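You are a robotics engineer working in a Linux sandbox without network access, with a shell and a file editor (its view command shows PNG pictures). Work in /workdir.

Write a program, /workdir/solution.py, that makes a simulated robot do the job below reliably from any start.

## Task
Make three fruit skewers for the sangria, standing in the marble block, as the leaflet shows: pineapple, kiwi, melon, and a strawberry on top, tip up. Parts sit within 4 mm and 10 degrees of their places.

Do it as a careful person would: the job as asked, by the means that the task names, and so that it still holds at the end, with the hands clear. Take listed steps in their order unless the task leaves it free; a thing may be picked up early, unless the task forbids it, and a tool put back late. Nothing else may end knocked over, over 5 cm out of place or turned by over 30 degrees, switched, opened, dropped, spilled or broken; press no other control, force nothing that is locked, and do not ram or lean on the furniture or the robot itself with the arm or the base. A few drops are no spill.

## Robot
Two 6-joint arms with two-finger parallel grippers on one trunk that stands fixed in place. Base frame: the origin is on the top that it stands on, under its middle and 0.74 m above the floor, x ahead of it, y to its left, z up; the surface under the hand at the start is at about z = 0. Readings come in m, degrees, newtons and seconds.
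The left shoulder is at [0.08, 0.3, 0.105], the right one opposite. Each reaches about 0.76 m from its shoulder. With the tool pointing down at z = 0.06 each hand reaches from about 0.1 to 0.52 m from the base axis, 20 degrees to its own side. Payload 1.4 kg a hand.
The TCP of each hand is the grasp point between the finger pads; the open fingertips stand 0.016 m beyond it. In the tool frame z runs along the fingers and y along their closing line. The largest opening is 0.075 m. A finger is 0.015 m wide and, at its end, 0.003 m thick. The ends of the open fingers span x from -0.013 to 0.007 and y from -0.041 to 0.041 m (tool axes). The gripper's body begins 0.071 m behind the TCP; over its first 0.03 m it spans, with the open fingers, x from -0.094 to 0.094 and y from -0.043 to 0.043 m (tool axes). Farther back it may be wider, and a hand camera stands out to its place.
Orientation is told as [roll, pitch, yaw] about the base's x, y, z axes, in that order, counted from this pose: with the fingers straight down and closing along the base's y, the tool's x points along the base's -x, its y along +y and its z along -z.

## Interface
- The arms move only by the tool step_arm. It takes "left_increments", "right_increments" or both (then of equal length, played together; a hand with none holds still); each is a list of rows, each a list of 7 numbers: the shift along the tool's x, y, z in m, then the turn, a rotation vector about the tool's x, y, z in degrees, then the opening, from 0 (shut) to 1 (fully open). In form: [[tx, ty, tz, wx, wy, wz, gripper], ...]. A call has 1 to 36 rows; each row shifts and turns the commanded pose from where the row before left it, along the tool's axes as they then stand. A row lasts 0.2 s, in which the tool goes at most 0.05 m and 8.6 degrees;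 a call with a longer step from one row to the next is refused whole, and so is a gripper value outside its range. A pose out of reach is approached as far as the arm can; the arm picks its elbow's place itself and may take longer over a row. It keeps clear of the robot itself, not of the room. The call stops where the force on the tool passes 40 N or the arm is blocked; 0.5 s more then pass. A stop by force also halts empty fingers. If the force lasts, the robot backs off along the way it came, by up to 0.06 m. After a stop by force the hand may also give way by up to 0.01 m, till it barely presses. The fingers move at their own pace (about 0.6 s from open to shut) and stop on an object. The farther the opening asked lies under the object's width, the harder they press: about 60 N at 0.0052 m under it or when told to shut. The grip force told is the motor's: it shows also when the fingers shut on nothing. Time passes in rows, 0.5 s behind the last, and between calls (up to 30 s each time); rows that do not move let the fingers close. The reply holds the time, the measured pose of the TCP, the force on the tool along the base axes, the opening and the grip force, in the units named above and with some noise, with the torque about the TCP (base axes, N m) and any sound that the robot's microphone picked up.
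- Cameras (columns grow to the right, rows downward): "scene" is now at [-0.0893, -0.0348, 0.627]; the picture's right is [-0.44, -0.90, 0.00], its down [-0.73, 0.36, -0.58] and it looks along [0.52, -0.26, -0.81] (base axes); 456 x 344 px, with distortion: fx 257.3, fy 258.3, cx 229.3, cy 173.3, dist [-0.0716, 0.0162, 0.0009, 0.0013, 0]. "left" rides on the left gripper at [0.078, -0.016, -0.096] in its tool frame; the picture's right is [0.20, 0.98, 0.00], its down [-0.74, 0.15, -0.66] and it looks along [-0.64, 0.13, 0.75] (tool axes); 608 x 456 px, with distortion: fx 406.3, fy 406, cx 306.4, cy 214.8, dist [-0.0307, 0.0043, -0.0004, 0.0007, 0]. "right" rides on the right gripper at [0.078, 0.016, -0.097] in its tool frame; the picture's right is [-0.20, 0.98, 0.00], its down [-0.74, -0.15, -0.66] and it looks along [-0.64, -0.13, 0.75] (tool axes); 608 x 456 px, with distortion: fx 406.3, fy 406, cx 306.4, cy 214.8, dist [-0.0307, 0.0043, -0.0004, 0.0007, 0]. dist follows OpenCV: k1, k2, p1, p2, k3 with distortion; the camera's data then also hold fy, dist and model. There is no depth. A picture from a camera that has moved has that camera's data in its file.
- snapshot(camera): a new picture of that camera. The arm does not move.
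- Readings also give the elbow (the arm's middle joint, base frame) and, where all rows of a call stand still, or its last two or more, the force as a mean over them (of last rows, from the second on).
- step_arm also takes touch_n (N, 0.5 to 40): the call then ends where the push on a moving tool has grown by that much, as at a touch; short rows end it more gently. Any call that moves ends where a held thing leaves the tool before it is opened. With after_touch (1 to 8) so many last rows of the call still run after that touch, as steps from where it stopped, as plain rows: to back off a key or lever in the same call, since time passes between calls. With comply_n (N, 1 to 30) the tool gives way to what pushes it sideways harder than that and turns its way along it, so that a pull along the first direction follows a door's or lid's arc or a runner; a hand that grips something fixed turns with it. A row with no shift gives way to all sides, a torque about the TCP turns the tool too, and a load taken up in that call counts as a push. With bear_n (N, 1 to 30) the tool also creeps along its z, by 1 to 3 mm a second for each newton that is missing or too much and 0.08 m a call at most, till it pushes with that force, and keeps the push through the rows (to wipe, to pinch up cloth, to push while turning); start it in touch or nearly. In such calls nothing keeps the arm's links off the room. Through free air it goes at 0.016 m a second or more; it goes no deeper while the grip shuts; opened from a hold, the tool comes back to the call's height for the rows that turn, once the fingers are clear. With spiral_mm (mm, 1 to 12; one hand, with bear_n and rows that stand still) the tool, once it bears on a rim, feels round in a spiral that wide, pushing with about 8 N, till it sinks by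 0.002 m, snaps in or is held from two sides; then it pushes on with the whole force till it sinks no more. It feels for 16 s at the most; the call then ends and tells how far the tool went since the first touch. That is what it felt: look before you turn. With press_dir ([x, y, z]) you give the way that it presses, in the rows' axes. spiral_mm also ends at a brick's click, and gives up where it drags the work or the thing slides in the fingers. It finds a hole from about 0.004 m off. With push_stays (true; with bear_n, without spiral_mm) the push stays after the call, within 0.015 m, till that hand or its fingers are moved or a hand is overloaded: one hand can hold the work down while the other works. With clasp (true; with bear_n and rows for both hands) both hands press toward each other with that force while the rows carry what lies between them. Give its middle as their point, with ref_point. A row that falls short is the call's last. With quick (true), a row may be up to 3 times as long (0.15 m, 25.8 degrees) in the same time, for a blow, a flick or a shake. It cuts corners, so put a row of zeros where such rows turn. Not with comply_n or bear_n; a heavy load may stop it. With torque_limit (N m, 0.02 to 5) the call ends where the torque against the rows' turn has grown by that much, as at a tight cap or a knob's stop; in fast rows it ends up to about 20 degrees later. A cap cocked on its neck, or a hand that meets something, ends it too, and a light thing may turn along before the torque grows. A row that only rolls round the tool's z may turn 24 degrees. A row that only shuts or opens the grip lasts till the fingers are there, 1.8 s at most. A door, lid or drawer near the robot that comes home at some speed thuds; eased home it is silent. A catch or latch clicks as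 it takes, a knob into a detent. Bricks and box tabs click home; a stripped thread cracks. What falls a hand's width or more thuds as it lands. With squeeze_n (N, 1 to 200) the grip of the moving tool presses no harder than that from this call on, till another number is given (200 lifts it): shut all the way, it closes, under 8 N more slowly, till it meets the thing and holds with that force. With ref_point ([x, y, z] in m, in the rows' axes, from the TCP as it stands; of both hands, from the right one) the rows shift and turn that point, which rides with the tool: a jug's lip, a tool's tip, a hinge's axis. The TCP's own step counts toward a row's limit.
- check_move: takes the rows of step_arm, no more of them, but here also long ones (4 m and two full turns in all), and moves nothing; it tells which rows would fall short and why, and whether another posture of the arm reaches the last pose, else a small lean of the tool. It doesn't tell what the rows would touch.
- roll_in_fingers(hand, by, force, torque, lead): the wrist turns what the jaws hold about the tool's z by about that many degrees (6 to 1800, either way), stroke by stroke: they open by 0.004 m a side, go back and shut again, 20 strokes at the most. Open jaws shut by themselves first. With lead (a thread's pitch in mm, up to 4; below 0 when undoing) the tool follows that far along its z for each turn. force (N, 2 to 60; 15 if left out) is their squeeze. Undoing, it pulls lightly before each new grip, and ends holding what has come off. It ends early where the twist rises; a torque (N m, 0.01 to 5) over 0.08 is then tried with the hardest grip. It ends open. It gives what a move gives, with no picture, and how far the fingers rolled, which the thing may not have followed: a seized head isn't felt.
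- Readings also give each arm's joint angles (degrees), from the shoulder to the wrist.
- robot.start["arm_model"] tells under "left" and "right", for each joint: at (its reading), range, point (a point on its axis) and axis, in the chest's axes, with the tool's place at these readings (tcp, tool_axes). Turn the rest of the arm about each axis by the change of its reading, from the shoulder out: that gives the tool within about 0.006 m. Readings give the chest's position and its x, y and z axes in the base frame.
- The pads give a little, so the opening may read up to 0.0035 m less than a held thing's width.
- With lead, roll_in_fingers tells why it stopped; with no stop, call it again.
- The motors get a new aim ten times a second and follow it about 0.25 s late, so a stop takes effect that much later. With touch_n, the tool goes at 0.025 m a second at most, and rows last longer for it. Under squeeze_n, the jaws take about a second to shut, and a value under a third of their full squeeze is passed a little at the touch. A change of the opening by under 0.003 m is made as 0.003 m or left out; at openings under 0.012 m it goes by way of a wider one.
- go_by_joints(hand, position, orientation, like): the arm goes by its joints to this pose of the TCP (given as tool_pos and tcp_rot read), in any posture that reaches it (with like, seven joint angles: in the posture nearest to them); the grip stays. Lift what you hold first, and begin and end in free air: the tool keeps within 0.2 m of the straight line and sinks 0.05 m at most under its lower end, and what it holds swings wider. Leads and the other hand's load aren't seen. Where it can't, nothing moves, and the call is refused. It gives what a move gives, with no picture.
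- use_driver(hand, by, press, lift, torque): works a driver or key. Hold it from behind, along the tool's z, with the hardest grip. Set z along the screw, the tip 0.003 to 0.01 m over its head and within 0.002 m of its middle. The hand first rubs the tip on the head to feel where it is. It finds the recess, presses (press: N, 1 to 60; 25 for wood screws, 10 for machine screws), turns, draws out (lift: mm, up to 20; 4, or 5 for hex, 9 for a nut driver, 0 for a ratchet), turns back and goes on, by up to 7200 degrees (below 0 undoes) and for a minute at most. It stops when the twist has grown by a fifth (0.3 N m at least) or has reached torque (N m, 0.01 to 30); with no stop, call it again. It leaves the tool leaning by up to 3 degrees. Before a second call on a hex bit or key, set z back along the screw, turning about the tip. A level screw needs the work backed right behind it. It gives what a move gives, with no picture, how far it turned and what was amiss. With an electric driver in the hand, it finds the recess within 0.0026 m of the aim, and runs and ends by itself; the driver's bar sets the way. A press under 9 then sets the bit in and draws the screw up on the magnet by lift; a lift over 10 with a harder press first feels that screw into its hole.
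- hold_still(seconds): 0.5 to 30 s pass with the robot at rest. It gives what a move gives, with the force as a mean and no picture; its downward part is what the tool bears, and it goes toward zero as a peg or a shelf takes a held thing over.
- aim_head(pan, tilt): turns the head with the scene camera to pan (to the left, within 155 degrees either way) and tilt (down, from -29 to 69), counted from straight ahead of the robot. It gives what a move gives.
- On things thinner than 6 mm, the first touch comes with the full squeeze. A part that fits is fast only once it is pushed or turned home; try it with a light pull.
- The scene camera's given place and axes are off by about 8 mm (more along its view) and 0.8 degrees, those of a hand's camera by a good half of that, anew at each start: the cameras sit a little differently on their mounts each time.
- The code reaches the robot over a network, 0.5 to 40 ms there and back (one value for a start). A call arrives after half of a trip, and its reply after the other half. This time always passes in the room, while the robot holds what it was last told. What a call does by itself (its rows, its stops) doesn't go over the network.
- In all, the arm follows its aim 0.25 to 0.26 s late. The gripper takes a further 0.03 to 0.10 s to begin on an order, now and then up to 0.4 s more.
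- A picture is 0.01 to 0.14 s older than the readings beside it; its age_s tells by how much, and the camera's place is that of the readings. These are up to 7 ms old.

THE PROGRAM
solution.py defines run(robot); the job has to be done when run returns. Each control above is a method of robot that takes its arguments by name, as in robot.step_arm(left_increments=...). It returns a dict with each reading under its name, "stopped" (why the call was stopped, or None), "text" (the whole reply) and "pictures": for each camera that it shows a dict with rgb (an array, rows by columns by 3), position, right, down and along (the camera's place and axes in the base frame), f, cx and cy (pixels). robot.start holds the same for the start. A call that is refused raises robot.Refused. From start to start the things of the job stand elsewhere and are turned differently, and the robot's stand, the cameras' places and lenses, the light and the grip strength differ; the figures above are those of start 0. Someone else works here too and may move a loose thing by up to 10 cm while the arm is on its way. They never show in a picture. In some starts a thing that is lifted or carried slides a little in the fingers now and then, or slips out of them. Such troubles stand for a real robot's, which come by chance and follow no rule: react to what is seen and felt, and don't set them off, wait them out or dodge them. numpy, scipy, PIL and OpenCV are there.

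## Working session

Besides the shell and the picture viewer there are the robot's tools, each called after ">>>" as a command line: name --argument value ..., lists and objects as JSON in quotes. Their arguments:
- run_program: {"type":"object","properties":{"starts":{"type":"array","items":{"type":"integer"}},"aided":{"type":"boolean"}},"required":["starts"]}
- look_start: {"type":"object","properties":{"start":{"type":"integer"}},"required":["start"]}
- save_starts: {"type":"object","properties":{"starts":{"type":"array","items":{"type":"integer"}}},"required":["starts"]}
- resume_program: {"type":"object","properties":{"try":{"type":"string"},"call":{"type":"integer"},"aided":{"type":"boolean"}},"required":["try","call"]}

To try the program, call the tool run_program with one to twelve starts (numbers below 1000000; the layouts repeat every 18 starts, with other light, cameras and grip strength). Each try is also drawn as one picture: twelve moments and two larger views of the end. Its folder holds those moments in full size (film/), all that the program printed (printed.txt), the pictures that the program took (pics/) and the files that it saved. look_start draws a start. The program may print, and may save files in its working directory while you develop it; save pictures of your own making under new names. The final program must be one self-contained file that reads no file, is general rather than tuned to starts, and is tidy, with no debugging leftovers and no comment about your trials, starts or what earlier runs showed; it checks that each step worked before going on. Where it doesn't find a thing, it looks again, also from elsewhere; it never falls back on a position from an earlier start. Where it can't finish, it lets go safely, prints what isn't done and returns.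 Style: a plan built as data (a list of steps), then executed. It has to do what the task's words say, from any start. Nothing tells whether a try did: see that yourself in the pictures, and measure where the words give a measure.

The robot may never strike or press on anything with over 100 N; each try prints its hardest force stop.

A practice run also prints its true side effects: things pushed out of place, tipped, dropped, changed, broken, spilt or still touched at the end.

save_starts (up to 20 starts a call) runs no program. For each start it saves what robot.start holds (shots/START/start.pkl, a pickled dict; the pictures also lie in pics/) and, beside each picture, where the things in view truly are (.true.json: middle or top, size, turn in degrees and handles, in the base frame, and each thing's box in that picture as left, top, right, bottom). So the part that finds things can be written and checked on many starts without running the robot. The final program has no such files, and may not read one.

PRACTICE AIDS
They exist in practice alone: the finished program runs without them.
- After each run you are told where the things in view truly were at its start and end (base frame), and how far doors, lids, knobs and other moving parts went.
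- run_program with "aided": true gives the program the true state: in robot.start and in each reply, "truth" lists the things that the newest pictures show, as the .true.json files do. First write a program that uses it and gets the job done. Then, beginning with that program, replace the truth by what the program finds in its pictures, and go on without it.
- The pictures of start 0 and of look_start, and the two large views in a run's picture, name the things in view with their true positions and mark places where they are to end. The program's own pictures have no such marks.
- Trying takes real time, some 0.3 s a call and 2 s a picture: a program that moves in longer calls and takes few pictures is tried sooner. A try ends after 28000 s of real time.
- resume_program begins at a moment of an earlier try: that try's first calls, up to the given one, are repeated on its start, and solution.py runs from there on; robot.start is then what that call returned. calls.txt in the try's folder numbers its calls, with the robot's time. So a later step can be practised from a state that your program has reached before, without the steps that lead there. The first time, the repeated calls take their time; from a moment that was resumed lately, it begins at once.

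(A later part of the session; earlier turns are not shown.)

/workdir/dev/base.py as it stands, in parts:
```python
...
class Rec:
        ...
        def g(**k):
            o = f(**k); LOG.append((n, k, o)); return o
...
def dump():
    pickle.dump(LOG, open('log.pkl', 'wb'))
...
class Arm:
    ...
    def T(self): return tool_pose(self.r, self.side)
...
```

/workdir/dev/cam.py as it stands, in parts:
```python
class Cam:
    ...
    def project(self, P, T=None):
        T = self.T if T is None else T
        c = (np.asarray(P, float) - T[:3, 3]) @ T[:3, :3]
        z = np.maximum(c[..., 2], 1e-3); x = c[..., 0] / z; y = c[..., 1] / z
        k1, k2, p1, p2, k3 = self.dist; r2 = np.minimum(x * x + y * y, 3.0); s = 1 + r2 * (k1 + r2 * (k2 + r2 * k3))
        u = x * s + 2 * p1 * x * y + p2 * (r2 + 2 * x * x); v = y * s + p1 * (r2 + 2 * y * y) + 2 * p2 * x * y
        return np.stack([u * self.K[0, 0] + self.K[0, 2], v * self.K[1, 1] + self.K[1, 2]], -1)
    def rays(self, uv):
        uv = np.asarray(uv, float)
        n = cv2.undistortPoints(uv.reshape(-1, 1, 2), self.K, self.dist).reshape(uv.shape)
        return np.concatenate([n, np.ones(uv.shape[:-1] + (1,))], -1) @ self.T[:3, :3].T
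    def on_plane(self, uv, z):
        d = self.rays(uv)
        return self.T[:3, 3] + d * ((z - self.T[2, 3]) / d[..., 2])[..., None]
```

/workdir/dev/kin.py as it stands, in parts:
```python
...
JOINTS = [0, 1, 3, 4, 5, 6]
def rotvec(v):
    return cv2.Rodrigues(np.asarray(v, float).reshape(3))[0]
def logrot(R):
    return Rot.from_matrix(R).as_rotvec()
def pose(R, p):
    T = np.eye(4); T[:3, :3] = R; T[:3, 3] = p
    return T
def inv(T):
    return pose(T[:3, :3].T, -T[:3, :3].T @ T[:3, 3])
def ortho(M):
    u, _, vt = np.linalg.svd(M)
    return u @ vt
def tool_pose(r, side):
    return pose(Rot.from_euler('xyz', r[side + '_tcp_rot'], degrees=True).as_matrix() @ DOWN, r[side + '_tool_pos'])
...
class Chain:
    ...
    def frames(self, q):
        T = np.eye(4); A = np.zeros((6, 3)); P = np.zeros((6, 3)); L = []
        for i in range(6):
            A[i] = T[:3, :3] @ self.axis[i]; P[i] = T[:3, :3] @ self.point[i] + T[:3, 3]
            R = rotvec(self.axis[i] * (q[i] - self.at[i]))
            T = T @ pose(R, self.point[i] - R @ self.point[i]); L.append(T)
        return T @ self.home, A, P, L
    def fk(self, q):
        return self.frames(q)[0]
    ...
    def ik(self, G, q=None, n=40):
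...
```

View /workdir/v/a.png

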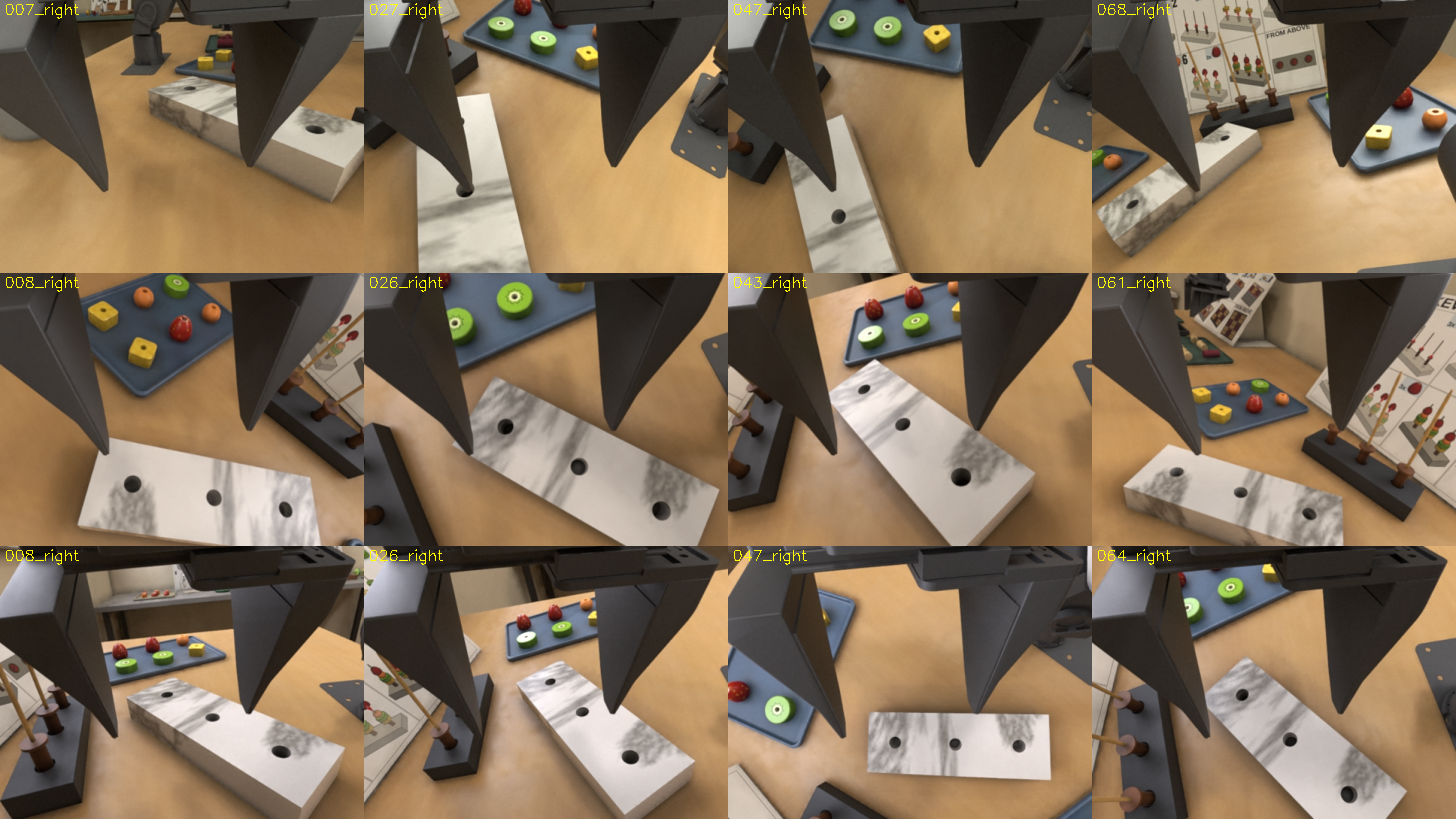

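```bash
cd /workdir/dev && cat > t4.py <<'EOF'
exec(open('kin.py').read()); exec(open('cam.py').read())
import pickle
ims=[]
for s in range(18):
    d=pickle.load(open(f'../shots/{s}/start.pkl','rb'))
    out=[]
    for side in ('right','left'):
        c=Cam(d['pictures'][side]); M=inv(tool_pose(d,side))@c.T
        out.append((np.round(M[:3,3]*1000).tolist(),np.round(M[:3,2],2).tolist(),c.pic['f'],c.rgb.shape[:2]))
    if s<7: print(s,out,d['pictures']['scene']['f'],np.round(d['pictures']['scene']['position'],3))
    ims.append(cv2.resize(d['pictures']['right']['rgb'][::-1,::-1,::-1],None,fx=.4,fy=.4,interpolation=cv2.INTER_AREA))
    print(s,d['right_tool_pos'],d['left_tool_pos'],d['chest position'],d['pictures']['right']['f'],d['pictures']['scene']['f']) if s>=7 else 0
cv2.imwrite('../v/a.png',np.vstack([np.hstack(ims[i:i+6]) for i in (0,6,12)]))
EOF
python3 t4.py
```

```text
0 [([78.0, 16.0, -97.0], [-0.64, -0.13, 0.76], 406.3, (456, 608)), ([79.0, -16.0, -96.0], [-0.64, 0.13, 0.75], 406.3, (456, 608))] 257.3 [-0.089 -0.035  0.627]
1 [([79.0, 16.0, -96.0], [-0.64, -0.13, 0.75], 406.3, (456, 608)), ([78.0, -17.0, -96.0], [-0.64, 0.13, 0.76], 406.3, (456, 608))] 229.0 [-0.099 -0.057  0.632]
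2 [([78.0, 16.0, -96.0], [-0.64, -0.13, 0.76], 406.3, (456, 608)), ([77.0, -16.0, -96.0], [-0.64, 0.13, 0.75], 406.3, (456, 608))] 215.6 [-0.108 -0.054  0.622]
3 [([78.0, 17.0, -97.0], [-0.64, -0.13, 0.76], 406.3, (456, 608)), ([80.0, -15.0, -96.0], [-0.64, 0.13, 0.76], 406.3, (456, 608))] 224.2 [-0.088 -0.01   0.62 ]
4 [([78.0, 17.0, -96.0], [-0.64, -0.14, 0.75], 406.3, (456, 608)), ([79.0, -16.0, -96.0], [-0.64, 0.13, 0.75], 406.3, (456, 608))] 246.4 [-0.086 -0.036  0.631]
5 [([79.0, 16.0, -97.0], [-0.64, -0.13, 0.76], 406.3, (456, 608)), ([79.0, -17.0, -96.0], [-0.64, 0.13, 0.75], 406.3, (456, 608))] 215.6 [-0.093 -0.04   0.625]
6 [([78.0, 16.0, -96.0], [-0.64, -0.13, 0.75], 406.3, (456, 608)), ([77.0, -15.0, -96.0], [-0.64, 0.13, 0.75], 406.3, (456, 608))] 247.8 [-0.093 -0.049  0.632]
7 [0.1889, -0.6222, 0.1238] [0.3971, 0.2953, 0.1087] [-0.0001, 0.0001, 0.105] 406.3 189.0
8 [0.1903, -0.6283, 0.1166] [0.3978, 0.2966, 0.1154] [0.0, 0.0001, 0.105] 406.3 199.5
9 [0.3978, -0.2957, 0.1196] [0.3953, 0.2958, 0.1174] [-0.0001, 0.0002, 0.1052] 406.3 204.6
10 [0.1886, -0.6302, 0.117] [0.3986, 0.295, 0.1158] [-0.0002, 0.0001, 0.1049] 406.3 241.7
11 [0.1869, -0.6169, 0.1193] [0.3964, 0.2953, 0.1128] [-0.0, -0.0001, 0.1051] 406.3 215.8
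12 [0.3979, -0.2951, 0.1192] [0.3969, 0.2953, 0.113] [0.0, 0.0, 0.1051] 406.3 229.8
13 [0.1604, -0.5424, 0.1237] [0.3966, 0.2955, 0.1181] [-0.0, -0.0, 0.105] 406.3 214.3
14 [0.3965, -0.2954, 0.1189] [0.3986, 0.2952, 0.1116] [-0.0001, -0.0001, 0.105] 406.3 253.2
15 [0.3984, -0.2949, 0.1191] [0.3979, 0.2957, 0.1063] [-0.0001, -0.0001, 0.1049] 406.3 236.2
16 [0.1903, -0.6291, 0.1204] [0.3982, 0.2957, 0.1102] [0.0, 0.0002, 0.1049] 406.3 201.0
17 [0.1879, -0.6179, 0.1209] [0.3976, 0.2951, 0.1131] [-0.0001, -0.0002, 0.1049] 406.3 237.3
```

View /workdir/v/a.png

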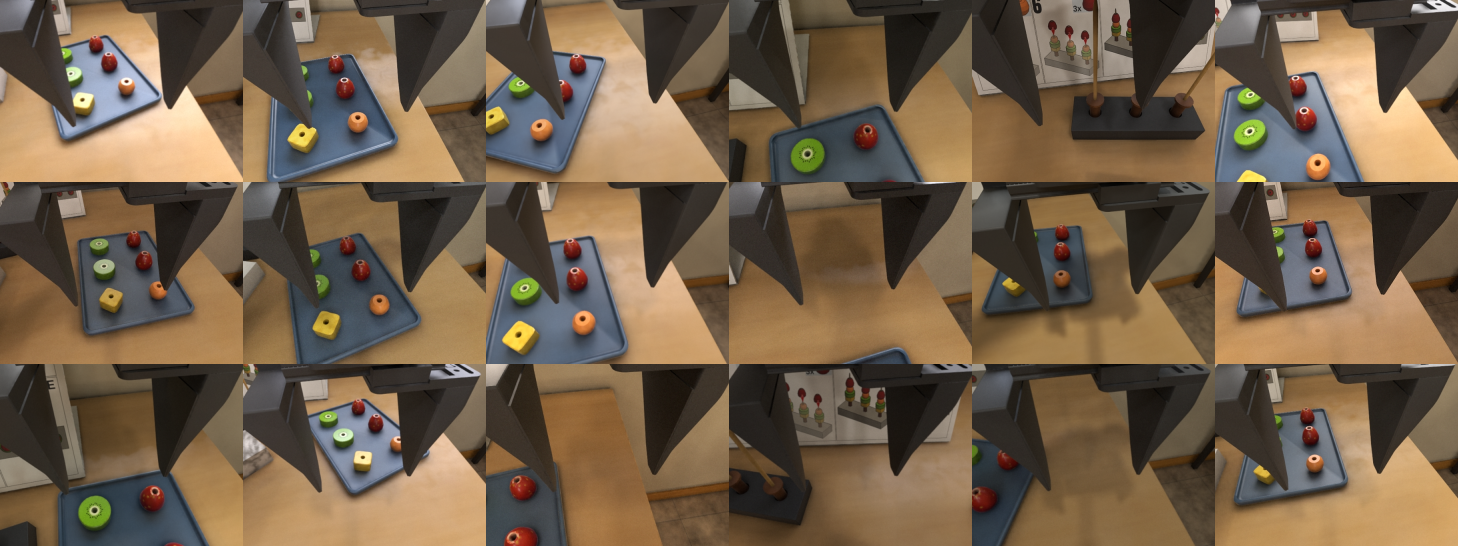

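```bash
cd /workdir/dev && cat > t5.py <<'EOF'
exec(open('kin.py').read()); exec(open('cam.py').read())
import pickle,sys
from scipy.optimize import least_squares
from scipy import ndimage as ndi
def lab(rgb):
    return cv2.cvtColor(cv2.GaussianBlur(rgb.astype(np.float32)/255,(0,0),0.7),cv2.COLOR_RGB2Lab)
def sample(img,uv):
    s=uv.shape[:-1]; m=uv.reshape(-1,s[-1],2).astype(np.float32)
    out=np.stack([ndi.map_coordinates(img[...,c],[m[...,1],m[...,0]],order=1,mode='nearest') for c in range(img.shape[2])],-1)
    return out.reshape(s+(img.shape[2],))
def se3(x): return pose(rotvec(x[3:6]),x[:3])
def tr(T,P): return np.asarray(P)@T[:3,:3].T+T[:3,3]
def model(hx=.11,hy=.038,hs=.075,hr=.007):
    P=[];N=[];K=[]
    for sg in(1,-1):
        for x in np.linspace(-.1,.1,41): P.append([x,sg*hy,.032]);N.append([0,sg,0]);K.append(0)
        for y in np.linspace(-.03,.03,13): P.append([sg*hx,y,.032]);N.append([sg,0,0]);K.append(0)
    for x in(-hs,0,hs):
        for a in np.arange(24)*np.pi/12: n=np.array([np.cos(a),np.sin(a),0]);P.append([x,0,.032]+hr*n);N.append(n);K.append(1)
    return np.array(P),np.array(N,float),np.array(K)
P,N,KIND=model()
def coarse(cam,B):
    res=.002; g=(np.arange(200)-99.5)*res
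    X,Y=np.meshgrid(g,g); W=tr(B,np.stack([X,Y,0*X+.032],-1)); uv=cam.project(W).astype(np.float32)
    f=cam.rgb.astype(np.float32)+3
    im=cv2.remap(f,uv[...,0],uv[...,1],cv2.INTER_LINEAR,borderValue=0)+1e-3
    v=im.mean(2); ok=v>1
    ch=np.log(im[...,0]/im[...,2]); m=np.clip((0.55-np.abs(ch-.1))/.25,-1,1)*np.clip((v-60)/30,0,1)*ok
    lv=np.log(v+5); hole=np.clip(cv2.GaussianBlur(lv,(0,0),5)-cv2.GaussianBlur(lv,(0,0),1.7),0,.5)*cv2.erode(ok.astype(np.uint8),np.ones((5,5)))
    best=(-1e9,)
    for sc in(.92,1,1.08):
      for a in np.radians(np.arange(-10,11,2)):
        t=(np.arange(140)-69.5)*res/sc; x,y=np.meshgrid(t,t); x,y=x*np.cos(a)+y*np.sin(a),-x*np.sin(a)+y*np.cos(a)
        box=(abs(x)<.11)&(abs(y)<.038); ring=(abs(x)<.13)&(abs(y)<.058)&~box
        h=sum(np.exp(-((x-k)**2+y*y)/2/.003**2) for k in(-.075,0,.075))
        s=cv2.matchTemplate(m.astype(np.float32),(box/box.sum()-.5*ring/ring.sum()).astype(np.float32),cv2.TM_CCORR)+2*cv2.matchTemplate(hole.astype(np.float32),(h/h.sum()).astype(np.float32),cv2.TM_CCORR)
        i,j=np.unravel_index(s.argmax(),s.shape)
        if s[i,j]>best[0]: best=(s[i,j],(j-30)*res,(i-30)*res,a,sc)
    _,x,y,a,sc=best
    Pw=tr(B,tr(pose(rotvec([0,0,a]),[x,y,0]),P*[sc,sc,1]))
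    uv=cam.project(Pw); C=inv(B)@cam.T
    r=least_squares(lambda x:np.r_[(cam.project(P,C@se3(x))-uv).ravel(),x*[100,100,100,10,10,10]],np.zeros(6))
    return C@se3(r.x)
def fit(cam,C,mask):
    img=lab(cam.rgb)
    for R in(9,6,4,3,3):
        uv=cam.project(P,C); t=cam.project(P+1e-4*np.cross([0,0,1],N),C)-uv; n=np.stack([t[:,1],-t[:,0]],1); n/=np.linalg.norm(n,axis=1)[:,None]
        n*=np.sign(((cam.project(P+1e-4*N,C)-uv)*n).sum(1))[:,None]
        s=np.arange(-R-1,R+1.01,.5); pr=sample(img,uv[:,None]+s[None,:,None]*n[:,None])
        d=pr[:,2:]-pr[:,:-2]; g=np.linalg.norm(d,axis=2); g=np.where(KIND[:,None]==1,d[...,0],g)
        k=g[:,1:-1].argmax(1)+1; i=np.arange(len(k)); a,b,c=g[i,k-1],g[i,k],g[i,k+1]
        off=s[k+1]+.5*np.clip(.5*(a-c)/np.minimum(a-2*b+c,-1e-6),-.5,.5)
        ok=(b>2.5)&(b>=a)&(b>=c)&(uv[:,0]>8)&(uv[:,0]<600)&(uv[:,1]>8)&(uv[:,1]<448)
        ok&=~mask[np.clip(uv[:,1].astype(int),0,455),np.clip(uv[:,0].astype(int),0,607)]
        m=uv+off[:,None]*n
        r=least_squares(lambda x:((cam.project(P,C@se3(x))-m)*n).sum(1)[ok],np.zeros(6),loss='cauchy',f_scale=R/8,x_scale=[1,1,1,5,5,5])
        C=C@se3(r.x)
    e=((cam.project(P,C)-m)*n).sum(1); ok&=abs(e)<1
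    return C,ok,m,n,e
if __name__=='__main__':
  out={}
  for s,side in((3,'right'),(3,'left'),(8,'right'),(13,'right')):
    L=pickle.load(open(f'../runs/005_start{s}/log.pkl','rb'))
    b=[t for t in L[-1][2]['truth']+L[-3][2]['truth'] if 'block' in t['name']][0]; B=pose(rotvec([0,0,np.radians(b['yaw'])]),b['centre'][:2]+[0])
    idx=[i for i,(n,k,o) in enumerate(L) if n=='snapshot' and side in o['pictures']][:30]
    st=np.array([L[i][2]['pictures'][side]['rgb'] for i in idx]).astype(float)
    mask=ndi.binary_dilation(ndi.binary_opening((np.median(st[...,0],0)<95)&(np.percentile(st[...,0]-st[...,2],80,axis=0)<30),iterations=2),iterations=4)
    rec=[];ims=[]
    for i in idx[1:]:
        cam=Cam(L[i][2]['pictures'][side]); C,ok,m,n,e=fit(cam,coarse(cam,B),mask)
        D=inv(cam.T)@B@C
        rec.append(dict(i=i,C=C,ok=ok,m=m,n=n,r=L[i-1][2],pic={k:v for k,v in cam.pic.items() if k!='rgb'}))
        if i in idx[1:7]: print(s,side,i,ok.sum(),ok[KIND==1].sum(),'%.2f'%e[ok].std(),'%.2f %.2f'%(e[ok&(KIND==0)].mean(),e[ok&(KIND==1)].mean()),np.round(D[:3,3]*1000,1),np.round(np.degrees(logrot(D[:3,:3])),2))
    st0={k:v for k,v in L[0][2].items() if k!='pictures'}
    out[s,side]=(st0,B,rec)
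  pickle.dump(out,open('blockfits.pkl','wb'))
EOF
time python3 t5.py 2>&1 | grep -v Warn
```

```text
3 right 6 28 21 0.41 -0.20 -0.06 [ 8.8  6.1 -4.1] [ 1.38 -1.95  8.35]
3 right 8 127 52 0.18 0.01 -0.27 [ -5.1 -10.3   5.6] [ 2.01  7.16 -1.65]
3 right 10 131 48 0.14 0.00 -0.10 [-22.    0.6   2. ] [ 4.55  0.76 -4.94]
3 right 12 97 27 0.23 -0.00 -0.30 [ -5.8 -14.3   5.7] [ 0.43  7.08 -0.51]
3 right 14 88 39 0.30 0.02 -0.45 [-6.3 -7.   0.3] [1.93 4.98 0.66]
3 right 17 87 24 0.32 0.01 -0.55 [ 0.3  3.  23.1] [-3.48 -0.71 -3.58]
3 left 87 108 47 0.30 0.02 -0.37 [-0.2  0.8 -6.8] [ 2.95 -1.83 -1.19]
3 left 89 89 31 0.35 0.02 -0.56 [-2.6 -4.2 -8.6] [ 1.2  -2.78 -2.01]
3 left 91 87 29 0.33 0.01 -0.50 [-5.1 -5.5 -8.5] [ 0.66 -2.32 -1.97]
3 left 94 118 40 0.34 0.02 -0.58 [-7.4 12.   5.4] [-1.11  2.9   1.89]
3 left 96 152 57 0.21 0.02 -0.29 [ 4.4  7.3 -6.3] [ 2.59 -1.34 -1.35]
3 left 99 163 68 0.34 0.02 -0.56 [-5.2 12.  13. ] [-1.63  3.22  3.07]
8 right 6 152 72 0.30 0.02 -0.48 [-12.3   2.4   5.9] [ 1.19  2.71 -4.26]
8 right 8 137 64 0.30 -0.01 -0.43 [-6.7 -1.2  4.1] [ 0.01  2.44 -4.81]
8 right 10 171 72 0.22 -0.04 0.07 [-8.3 -5.   7.6] [-1.27  2.99 -4.16]
8 right 12 167 72 0.25 0.02 -0.35 [-11.6  -8.6   4.1] [-0.59  2.36 -4.29]
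8 right 14 174 72 0.21 -0.02 -0.15 [-10.8  -5.9   6. ] [-0.73  2.64 -4.21]
8 right 16 159 72 0.25 -0.00 -0.31 [-13.8  -6.7   5.3] [-0.36  2.59 -4.21]
13 right 7 175 72 0.22 -0.02 -0.17 [ 1.9  0.2 -6. ] [-1.48  0.62  1.91]
13 right 9 110 58 0.34 0.02 -0.42 [ 6.7  4.7 -5.6] [-0.19 -1.84 -0.61]
13 right 11 157 63 0.32 -0.00 -0.50 [ 2.5  0.5 -2.6] [-1.25 -0.61  0.34]
13 right 13 173 72 0.19 -0.01 -0.21 [ 0.8  4.2 -2.9] [-0.91  0.07  1.04]
13 right 15 135 65 0.28 0.02 -0.33 [ 4.6 -0.2 -3.8] [-2.05 -1.04  0.39]
13 right 17 170 72 0.22 -0.02 0.05 [ 2.8 -2.3 -4.5] [-2.29  0.32  1.62]
real	1m26.855s
user	1m20.078s
sys	0m7.010s
```

```bash
cd /workdir/dev && cat > t6.py <<'EOF'
exec(open('t5.py').read().split("if __name__")[0])
D=pickle.load(open('blockfits.pkl','rb'))
np.set_printoptions(linewidth=200,suppress=True,precision=2)
for (s,side),(st,B,rec) in D.items():
    ch=Chain(st,side); rec=[r for r in rec if r['ok'].sum()>110]
    cams=[Cam({**r['pic'],'rgb':None}) for r in rec]
    Ts=[tool_pose(r['r'],side) for r in rec]
    Ms=[inv(T)@c.T for T,c in zip(Ts,cams)]
    M=pose(ortho(np.mean([m[:3,:3] for m in Ms],0)),np.mean([m[:3,3] for m in Ms],0))
    Ts=[c.T@inv(M) for c in cams]
    Q=[ch.ik(T,np.radians(r['r'][side+'_joint angles'])[JOINTS])[0] for T,r in zip(Ts,rec)]
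    dq=np.degrees(np.array([q-np.radians(r['r'][side+'_joint angles'])[JOINTS] for q,r in zip(Q,rec)]))
    print('==',s,side,len(rec),'ik-vs-read',dq.mean(0),dq.std(0),'M spread',np.std([m[:3,3] for m in Ms],0)*1000)
    def grav(q):
        T,A,Pj,L=ch.frames(q); pts=[(Pj[2]+Pj[1])/2,(Pj[3]+Pj[2])/2,Pj[4],Pj[5],tr(T,[-.04,0,-.09])]; ms=[1.3,1.0,.45,.35,.6]
        return np.array([sum(np.cross(p-Pj[j],[0,0,-9.81*m])@A[j] for k,(p,m) in enumerate(zip(pts,ms)) if k+1>=j) for j in range(6)])
    Gv=np.array([grav(q) for q in Q]); Sg=np.sign(np.array(Q)-np.array([Q[0]]+Q[:-1]))
    def camT(x,k):
        return se3(x[36:42])@ch.fk(Q[k]+x[:6]+x[15:21]*Gv[k]+x[21:27]*Sg[k]+x[27:33]*(Q[k]-np.mean(Q,0)))@M@se3(x[6:12])
    def res(x,pri):
        Bx=B@se3([x[12],x[13],0,0,0,x[14]]); Pm=P+N*np.where(KIND==1,x[33],x[34])[:,None]; o=[]
        for k,(r,c) in enumerate(zip(rec,cams)):
            uv=c.project(tr(Bx,Pm),camT(x,k)); uv=(uv-c.K[:2,2])*(1+x[35])+c.K[:2,2]
            o.append((((uv-r['m'])*r['n']).sum(1))[r['ok']])
        return np.r_[np.concatenate(o),x/pri]
    base=np.r_[[.05]*6,[.01]*3,[.03]*3,.002,.002,.02,[1e-8]*18,.001,.001,1e-8,[1e-8]*6]
    for name,ch_ in (('offsets+mount',{}),('+flex',{15:.01}),('+flex+backlash',{15:.01,21:.01}),('+flex+gain',{15:.01,27:.03}),('+all',{15:.01,21:.01,27:.03,36:.02})):
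        pri=base.copy()
        for k,v in ch_.items(): pri[k:k+6]=v
        act=np.where(pri>1e-7)[0]
        def full(y): x=np.zeros(42); x[act]=y; return x
        r=least_squares(lambda y:res(full(y),pri),np.zeros(len(act)),x_scale=pri[act],max_nfev=6); x=full(r.x)
        print(name,'rms %.2f'%r.fun.std(),'off',np.degrees(x[:6]),'mount',x[6:9]*1000,np.degrees(x[9:12]))
        if name!='offsets+mount': print('     flex',np.degrees(x[15:21]),'bl',np.degrees(x[21:27]),'gain',x[27:33]*100,'geo',x[33:35]*1000,'base',x[36:39]*1000,np.degrees(x[39:]))
EOF
time python3 t6.py 2>&1 | grep -v Warn
```

```text
== 3 right 18 ik-vs-read [-0.    0.15 -0.16  0.04 -0.03 -0.  ] [0.13 0.06 0.07 0.06 0.08 0.13] M spread [0.35 0.46 0.18]
offsets+mount rms 1.02 off [-2.09  0.36  1.61  3.11  1.14 -2.5 ] mount [-1.16  5.44  1.66] [ 0.31  0.28 -0.82]
+flex rms 0.95 off [-2.08  0.31 -0.75  3.81  1.09 -2.36] mount [-1.15  1.54  6.03] [ 0.34  0.28 -0.75]
     flex [-0.    0.05  0.21  0.49  1.39  1.28] bl [0. 0. 0. 0. 0. 0.] gain [0. 0. 0. 0. 0. 0.] geo [ 0.17 -0.44] base [0. 0. 0.] [0. 0. 0.]
+flex+backlash rms 0.86 off [-2.14  0.09  1.34  3.26  1.09 -2.47] mount [-1.03  3.21  3.56] [ 0.33  0.26 -0.84]
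     flex [-0.    0.05 -0.05  0.65  1.17  1.09] bl [-0.1   0.06 -0.    0.03 -0.01  0.03] gain [0. 0. 0. 0. 0. 0.] geo [ 0.18 -0.38] base [0. 0. 0.] [0. 0. 0.]
+flex+gain rms 0.87 off [-2.14  2.29 -3.4   4.14  1.   -2.38] mount [-1.26 -0.43  7.73] [ 0.22  0.27 -0.76]
     flex [ 0.   -0.6   0.57  0.48  0.76  0.15] bl [0. 0. 0. 0. 0. 0.] gain [-0.72  7.63 -0.12 -0.11 -1.13 -0.29] geo [ 0.17 -0.39] base [0. 0. 0.] [0. 0. 0.]
+all rms 0.48 off [-0.3   2.23 -1.77  1.76  0.85 -2.12] mount [-1.09  2.3   3.98] [ 0.37  0.24 -0.69]
     flex [ 0.   -0.82  0.72  1.22  1.69 -0.36] bl [-0.12  0.03 -0.06 -0.03 -0.04  0.14] gain [-0.2  11.    0.37  2.98  0.87 -0.22] geo [0.24 0.13] base [16.78  1.5  -0.22] [-0.13 -1.33  0.25]
== 3 left 18 ik-vs-read [ 0.09 -0.21  0.22 -0.03 -0.03  0.09] [0.09 0.07 0.17 0.08 0.04 0.09] M spread [0.75 0.94 0.24]
offsets+mount rms 0.83 off [-2.02 -0.17  1.14  2.82  0.24 -0.66] mount [-4.14  4.99 -1.35] [-0.36  0.26  0.87]
+flex rms 0.71 off [-2.03 -1.39  5.41  2.67  0.12 -0.54] mount [-3.79  2.46  0.39] [-0.49  0.18  0.72]
     flex [ 0.    0.09 -0.81  1.53  2.    0.01] bl [0. 0. 0. 0. 0. 0.] gain [0. 0. 0. 0. 0. 0.] geo [0.42 0.17] base [0. 0. 0.] [0. 0. 0.]
+flex+backlash rms 0.57 off [-2.02 -0.75  2.94  2.8   0.11 -0.64] mount [-3.46  2.42  1.08] [-0.38  0.14  0.71]
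     flex [ 0.    0.04 -0.43  1.23  2.18 -0.24] bl [-0.13 -0.04 -0.04 -0.01 -0.05 -0.16] gain [0. 0. 0. 0. 0. 0.] geo [0.39 0.14] base [0. 0. 0.] [0. 0. 0.]
+flex+gain rms 0.69 off [-2.04  1.57  2.79  3.43  0.03 -0.52] mount [-3.84  0.51  2.14] [-0.53  0.19  0.73]
     flex [-0.   -0.33 -0.54  1.3   3.05 -0.21] bl [0. 0. 0. 0. 0. 0.] gain [-0.71  4.61 -0.2  -1.07  0.18 -0.06] geo [0.41 0.21] base [0. 0. 0.] [0. 0. 0.]
+all rms 0.51 off [-0.47  0.7   1.27  4.02  0.08 -0.63] mount [-3.65  2.79  0.97] [-0.37  0.17  0.74]
     flex [ 0.   -0.36 -0.21  0.51  1.88 -0.2 ] bl [-0.16  0.01 -0.01 -0.01 -0.07 -0.13] gain [ 0.59  5.14 -0.39 -1.68 -0.03 -0.05] geo [0.38 0.06] base [15.03 -2.98 -7.84] [ 0.77 -0.1  -0.19]
== 8 right 29 ik-vs-read [-0.1  -0.    0.    0.    0.02 -0.1 ] [0.07 0.05 0.06 0.04 0.04 0.07] M spread [0.31 0.26 0.16]
offsets+mount rms 1.18 off [ 1.36  0.67  0.26  1.16  0.9  -3.56] mount [-3.38 -4.01  1.24] [-0.42  0.88 -0.66]
+flex rms 0.71 off [ 1.38 -1.05  0.69  0.69  0.9  -3.49] mount [-3.15 -2.75  1.78] [-0.12  0.85 -0.67]
     flex [0.   0.18 0.09 0.69 0.28 0.3 ] bl [0. 0. 0. 0. 0. 0.] gain [0. 0. 0. 0. 0. 0.] geo [0.24 0.15] base [0. 0. 0.] [0. 0. 0.]
+flex+backlash rms 0.52 off [ 1.4  -0.88  0.51  0.67  0.91 -3.54] mount [-3.28 -2.58  1.88] [-0.07  0.89 -0.64]
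     flex [0.   0.17 0.1  0.63 0.1  0.14] bl [-0.16 -0.07 -0.01 -0.02 -0.05 -0.05] gain [0. 0. 0. 0. 0. 0.] geo [0.24 0.15] base [0. 0. 0.] [0. 0. 0.]
+flex+gain rms 0.68 off [ 1.37  0.48 -0.17  0.59  0.86 -3.58] mount [-3.47 -2.64  1.47] [-0.12  0.89 -0.65]
     flex [-0.   -0.25  0.23  0.56  2.2  -0.23] bl [0. 0. 0. 0. 0. 0.] gain [-0.54  4.17 -0.51 -0.27  2.03  0.05] geo [0.24 0.15] base [0. 0. 0.] [0. 0. 0.]
+all rms 0.45 off [ 0.11  2.09 -0.35 -0.68  0.83 -3.62] mount [-3.28 -3.4   3.06] [ 0.04  0.87 -0.69]
     flex [-0.   -0.68  0.5   1.13  3.52 -0.07] bl [-0.16 -0.07 -0.01 -0.02 -0.05 -0.05] gain [-0.05 10.02 -0.21  1.28  2.6   0.1 ] geo [0.24 0.12] base [7.39 4.32 6.39] [ 0.2  -0.68  0.16]
== 13 right 28 ik-vs-read [-0.05 -0.02  0.03  0.04 -0.03 -0.07] [0.08 0.06 0.06 0.09 0.05 0.06] M spread [0.27 0.3  0.18]
offsets+mount rms 1.10 off [ 0.71  0.6  -0.09  0.08  1.42  0.83] mount [ 0.98  2.12 -8.43] [-0.7   0.06  0.35]
+flex rms 0.75 off [ 0.7  -0.96  0.39 -0.5   1.41  0.92] mount [ 1.4   2.79 -8.49] [-0.62 -0.    0.3 ]
     flex [-0.    0.14  0.09  0.61  0.08  0.73] bl [0. 0. 0. 0. 0. 0.] gain [0. 0. 0. 0. 0. 0.] geo [0.27 0.2 ] base [0. 0. 0.] [0. 0. 0.]
+flex+backlash rms 0.62 off [ 0.73 -0.63  0.17 -0.41  1.4   0.92] mount [ 1.35  2.24 -7.91] [-0.67  0.02  0.32]
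     flex [-0.    0.11  0.08  0.57 -0.07  0.16] bl [-0.15 -0.04 -0.02 -0.03 -0.04 -0.01] gain [0. 0. 0. 0. 0. 0.] geo [0.26 0.19] base [0. 0. 0.] [0. 0. 0.]
+flex+gain rms 0.62 off [ 0.64  1.38 -0.89 -1.4   1.16  0.71] mount [  0.47   5.1  -11.03] [-0.54  0.13  0.39]
     flex [ 0.   -0.68  0.5   0.53  4.6   0.42] bl [0. 0. 0. 0. 0. 0.] gain [-0.76  9.36 -0.87  0.95  5.31  0.06] geo [0.27 0.15] base [0. 0. 0.] [0. 0. 0.]
+all rms 0.42 off [ 0.22  4.11 -2.43 -2.34  1.2   0.71] mount [ 0.83  2.35 -6.13] [-0.31  0.09  0.33]
     flex [-0.   -1.24  0.95  1.22  4.27 -0.25] bl [-0.13 -0.04 -0.03 -0.04 -0.04 -0.06] gain [-0.07 17.15 -0.16  2.81  3.09  0.03] geo [0.25 0.08] base [2.59 1.52 6.04] [ 0.04 -1.49  0.09]
real	1m7.851s
user	1m18.007s
sys	0m0.283s
```

```bash
cd /workdir; python3 - <<'EOF'
import cv2,glob,numpy as np
a=[cv2.imread(f) for f in sorted(glob.glob('runs/005_start3/pics/*scene.png'))[-3:-1]+sorted(glob.glob('runs/005_start8/pics/*scene.png'))[-3:-2]]
top=np.hstack(a)
def crop(f,x,y,w,h,k): return cv2.resize(cv2.imread(f)[::-1,::-1][y:y+h,x:x+w],None,fx=k,fy=k,interpolation=cv2.INTER_CUBIC)
b=np.hstack([crop('runs/003_start0/pics/022_right.png',240,230,114,114,3),crop('runs/003_start0/pics/011_right.png',390,320,114,114,3),crop('runs/003_start0/pics/054_right.png',255,10,114,114,3),crop('runs/003_start0/pics/052_right.png',135,250,114,114,3)])
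cv2.imwrite('v/a.png',np.vstack([top,b,np.hstack([crop('runs/003_start0/pics/054_right.png',240,270,171,171,2),crop('runs/003_start0/pics/052_right.png',240,200,171,171,2),crop('shots/8/pics/000_right.png',20,330,114,114,3),crop('shots/3/pics/000_right.png',100,325,114,114,3)])]))
EOF
```

```text
(no output)
```

View /workdir/v/a.png

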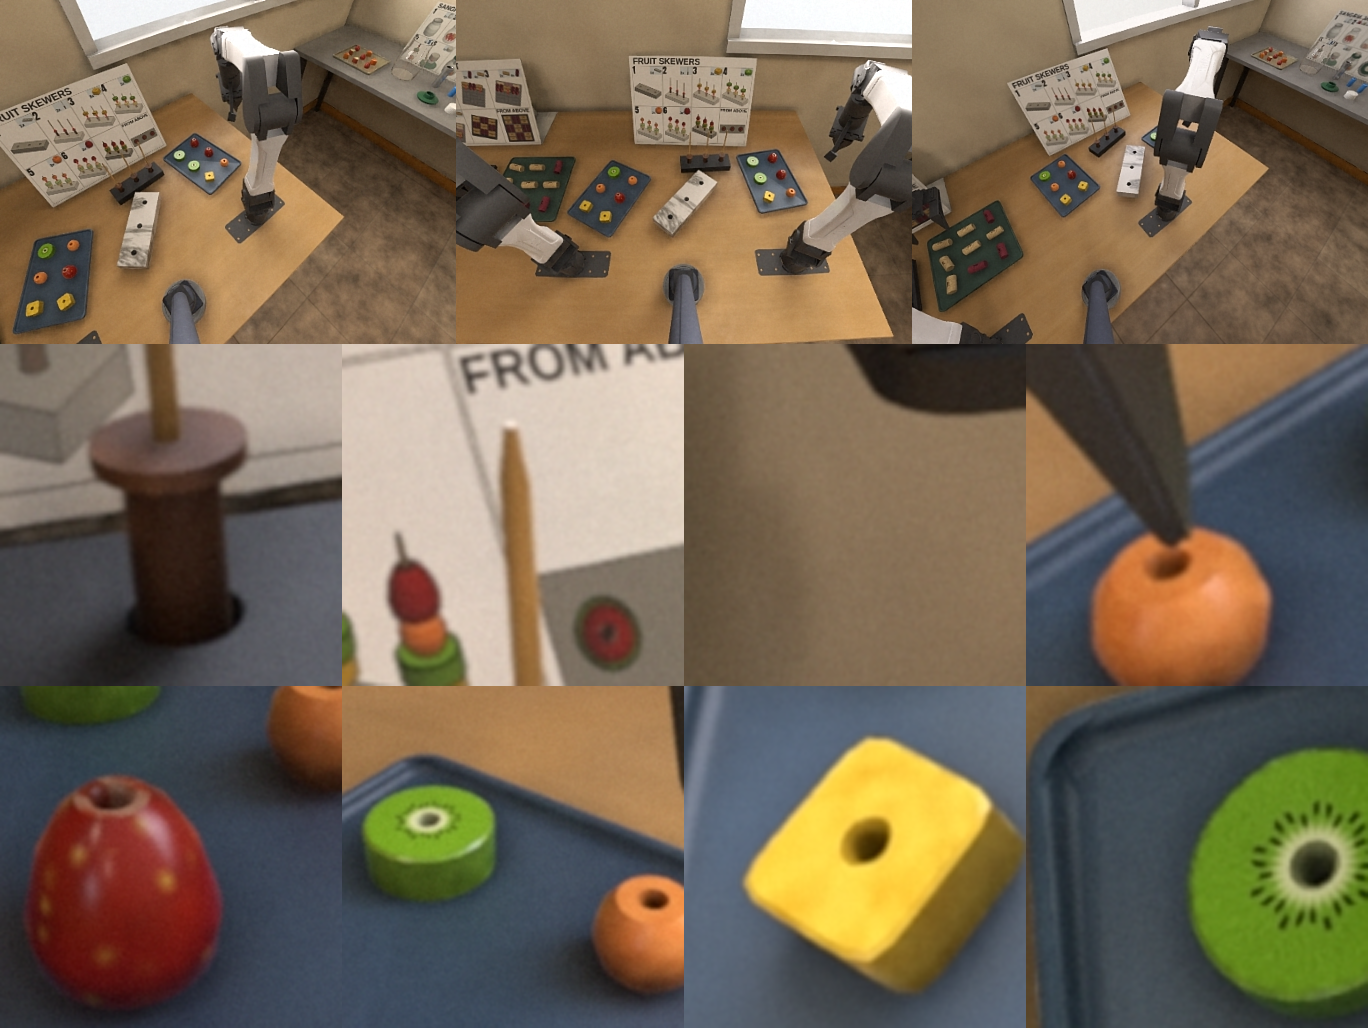

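```bash
cd /workdir/dev && cat > t7.py <<'EOF'
exec(open('kin.py').read()); exec(open('cam.py').read())
import pickle,json
W=700
plot=np.full((W,2*W,3),255,np.uint8)
def xy(c): return np.stack([(c[...,0]+1.0)/3.0*W,(1.8-c[...,1])/3.6*W],-1).astype(int)
col={'pine':(0,200,220),'kiwi':(0,180,0),'melo':(0,100,255),'hull':(0,0,180),'marb':(128,128,128),'table':(60,90,120),'plate':(255,80,0)}
def chroma(rgb):
    l=np.log(cv2.GaussianBlur(rgb.astype(np.float32),(0,0),.6)+8); return np.stack([l[...,0]-l[...,1],l[...,2]-l[...,1]],-1)
rng=np.random.default_rng(0)
for s in range(18):
    d=pickle.load(open(f'../shots/{s}/start.pkl','rb'))
    for k,name in enumerate(('scene','right')):
        cam=Cam(d['pictures'][name]); ch=chroma(cam.rgb); h,w=ch.shape[:2]
        g=np.stack(np.meshgrid(np.arange(0,w,3),np.arange(0,h,3)),-1); P=cam.on_plane(g,0); c=ch[::3,::3]
        m=(cam.rays(g)[...,2]<0)&(P[...,0]>0.05)&(P[...,0]<.55)&(abs(P[...,1])<.65)&(c[...,0]-c[...,1]>.4)&(cam.rgb[::3,::3,0]<250)
        t=np.median(c[m],0)
        if s<18 and k==0: print(s,np.round(t,2),end=' ')
        if k==1: print(np.round(t,2),end=' | ')
        def put(v,cc):
            for p in xy(v-t): cv2.circle(plot,(int(p[0])+k*W,int(p[1])),1,cc,-1)
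        put(c[m][rng.integers(m.sum(),size=40)],col['table'])
        b=c[(c[...,1]-c[...,0]>.15)&(cam.rgb[::3,::3,2]>50)]
        if len(b): put(b[rng.integers(len(b),size=30)],col['plate'])
        for th in json.load(open(f'../shots/{s}/pics/000_{name}.true.json'))['things']:
            if 'box' not in th or th['name'][:4] not in col: continue
            l,tp,r,bt=th['box']; e=(r-l)*.25; f=(bt-tp)*.25
            v=ch[int(tp+f):int(bt-f)+1,int(l+e):int(r-e)+1].reshape(-1,2)
            if len(v): put(v[rng.integers(len(v),size=12)],col[th['name'][:4]])
for k in(0,1):
  for v in np.arange(-1.5,2,.5):
    p=xy(np.array([v,v])); cv2.line(plot,(p[0]+k*W,0),(p[0]+k*W,W),(200,200,200)) if v>=-1 else 0; cv2.line(plot,(0,p[1]),(2*W,p[1]),(200,200,200)); cv2.putText(plot,'%.1f'%v,(p[0]+k*W,12),0,.4,(0,0,0));cv2.putText(plot,'%.1f'%v,(0,p[1]),0,.4,(0,0,0))
cv2.imwrite('../v/a.png',plot)
EOF
python3 t7.py
```

```text
0 [ 0.25 -0.37] [ 0.22 -0.32] | 1 [ 0.27 -0.42] [ 0.22 -0.38] | 2 [ 0.26 -0.43] [ 0.22 -0.36] | 3 [ 0.28 -0.43] [ 0.23 -0.43] | 4 [ 0.26 -0.41] [ 0.28 -0.42] | 5 [ 0.26 -0.38] [ 0.21 -0.37] | 6 [ 0.34 -0.45] [ 0.29 -0.43] | 7 [ 0.28 -0.43] [ 0.24 -0.42] | 8 [ 0.27 -0.41] [ 0.25 -0.39] | 9 [ 0.26 -0.41] [ 0.26 -0.42] | 10 [ 0.27 -0.48] [ 0.24 -0.45] | 11 [ 0.26 -0.4 ] [ 0.27 -0.39] | 12 [ 0.25 -0.41] [ 0.24 -0.44] | 13 [ 0.24 -0.38] [ 0.22 -0.34] | 14 [ 0.3  -0.49] [ 0.3  -0.42] | 15 [ 0.29 -0.42] [ 0.24 -0.34] | 16 [ 0.27 -0.45] [ 0.24 -0.41] | 17 [ 0.26 -0.44] [ 0.24 -0.42] | 
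```

View /workdir/v/a.png

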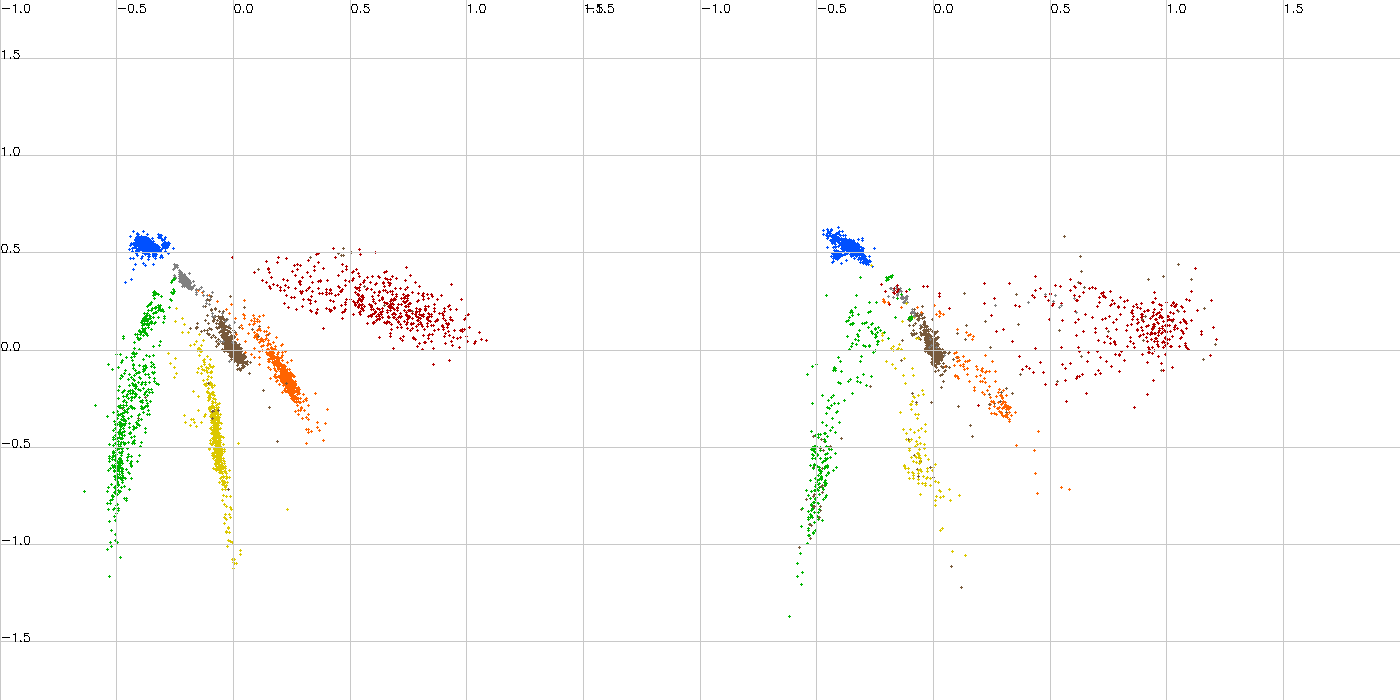

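```bash
cd /workdir/dev && cat > t8.py <<'EOF'
exec(open('t5.py').read().split("if __name__")[0])
np.set_printoptions(linewidth=200,suppress=True,precision=2)
for s,side in((8,'right'),(3,'left')):
    L=pickle.load(open(f'../runs/005_start{s}/log.pkl','rb')); ch=Chain(L[0][2],side)
    it=[(L[0][2],L[0][2]['pictures'][side])]+[(L[i-1][2],o['pictures'][side]) for i,(n,k,o) in enumerate(L) if n=='snapshot' and side in o['pictures']]
    qp=None
    for j,(r,p) in enumerate(it):
        T=tool_pose(r,side); M=inv(T)@Cam(p).T; q=np.array(r[side+'_joint angles'])[JOINTS]
        F=ch.fk(np.radians(q)); 
        if j<7 or j>29: print(M[:3,3]*1000,np.degrees(logrot(M[:3,:3])),(F[:3,3]-T[:3,3])*1000,q,p['age_s'])
EOF
python3 t8.py
```

```text
[ 78.09  15.86 -96.46] [-29.45 -36.26  96.86] [-0.47  0.28 -0.4 ] [-62.1  22.1  80.1  77.8  90.  -61.8] 0.047
[ 77.71  15.91 -96.57] [-29.52 -36.29  96.88] [-0.04  0.35 -0.16] [ 22.   -2.2 109.3  78.  109.1 104. ] 0.028
[ 78.67  15.77 -96.29] [-29.41 -36.21  96.83] [ 0.16  0.2  -0.27] [ 34.9  -9.5 113.5  83.5 106.2 -18.4] 0.024
[ 77.88  15.5  -96.83] [-29.43 -36.27  96.86] [ 0.38 -0.07  0.44] [ 15.3  -0.3 110.9  81.9  99.3  25.9] 0.038
[ 77.82  15.88 -96.61] [-29.52 -36.33  96.83] [-0.09  0.07 -0.05] [ 41.1  -3.4 110.3  81.7 108.2  92. ] 0.044
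[ 77.83  16.27 -96.77] [-29.55 -36.27  96.86] [-0.02  0.03 -0.34] [-20.3  -1.8 108.   77.8  75.2  87.8] 0.04
[ 77.86  16.11 -96.65] [-29.5  -36.32  96.82] [-0.02  0.02 -0.05] [ 17.2 -21.6 117.6  71.9  98.4  84.3] 0.019
[ 78.47  15.68 -96.37] [-29.48 -36.27  96.81] [ 0.32  0.21 -0.07] [ 28.4 -30.1 124.9  73.8 104.7 -13.8] 0.035
[ 77.9   16.14 -96.24] [-29.52 -36.38  96.83] [-0.15  0.02  0.18] [-60.5 -11.6  95.8  66.3  89.5  -0.9] 0.026
[ 77.73  16.14 -96.37] [-29.44 -36.34  96.83] [-0.15  0.12  0.08] [-60.5 -11.6  95.8  66.3  89.5  -0.9] 0.029
[ 77.75  15.84 -96.3 ] [-29.53 -36.29  96.87] [-0.25  0.12 -0.02] [-60.5 -11.6  95.8  66.3  89.5  -0.9] 0.019
[ 79.51 -15.33 -96.03] [-34.23 -27.95  74.72] [-0.39 -0.18 -0.55] [ 0.5 25.4 77.  78.4 89.5  0.6] 0.051
[ 79.37 -15.73 -96.16] [-34.31 -27.93  74.77] [-0.35 -0.32 -0.23] [65.7 20.1 83.5 63.7 84.  72.9] 0.025
[ 77.76 -17.49 -96.4 ] [-34.32 -28.03  74.66] [ 0.01  0.07 -0.22] [ 55.7   0.2  93.7  67.3  75.6 -73.3] 0.05
[ 77.34 -17.06 -96.5 ] [-34.41 -28.02  74.71] [-0.19 -0.1   0.11] [ 63.1  -1.2  92.3  76.8  80.9 -97.1] 0.035
[ 77.47 -16.98 -96.13] [-34.4  -28.04  74.72] [ 0.16 -0.34 -0.22] [ 59.8  -5.9 108.9  62.3  73.9 -97.4] 0.03
[ 78.83 -15.42 -96.12] [-34.34 -27.88  74.8 ] [ 0.19 -0.06 -0.16] [46.1  8.5 96.8 73.5 59.1 74. ] 0.023
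[ 78.31 -17.68 -96.  ] [-34.31 -28.01  74.7 ] [0.1  0.01 0.19] [ 34.3   2.4 102.9  69.9  67.1 -68.6] 0.053
[ 79.   -15.03 -96.33] [-34.3  -27.85  74.68] [-0.16 -0.05  0.43] [50.6 12.2 82.3 73.  64.9 79.9] 0.027
[ 78.47 -14.88 -96.31] [-34.32 -27.89  74.83] [-0.22 -0.05  0.16] [-63.3 -12.3 106.5  61.6  91.4  -2.6] 0.044
[ 78.59 -14.93 -96.26] [-34.36 -27.87  74.75] [-0.25 -0.19  0.05] [-63.3 -12.3 106.5  61.6  91.4  -2.5] 0.053
[ 78.47 -14.55 -96.3 ] [-34.31 -27.93  74.76] [-0.25 -0.19  0.05] [-63.3 -12.3 106.5  61.6  91.4  -2.5] 0.049
```

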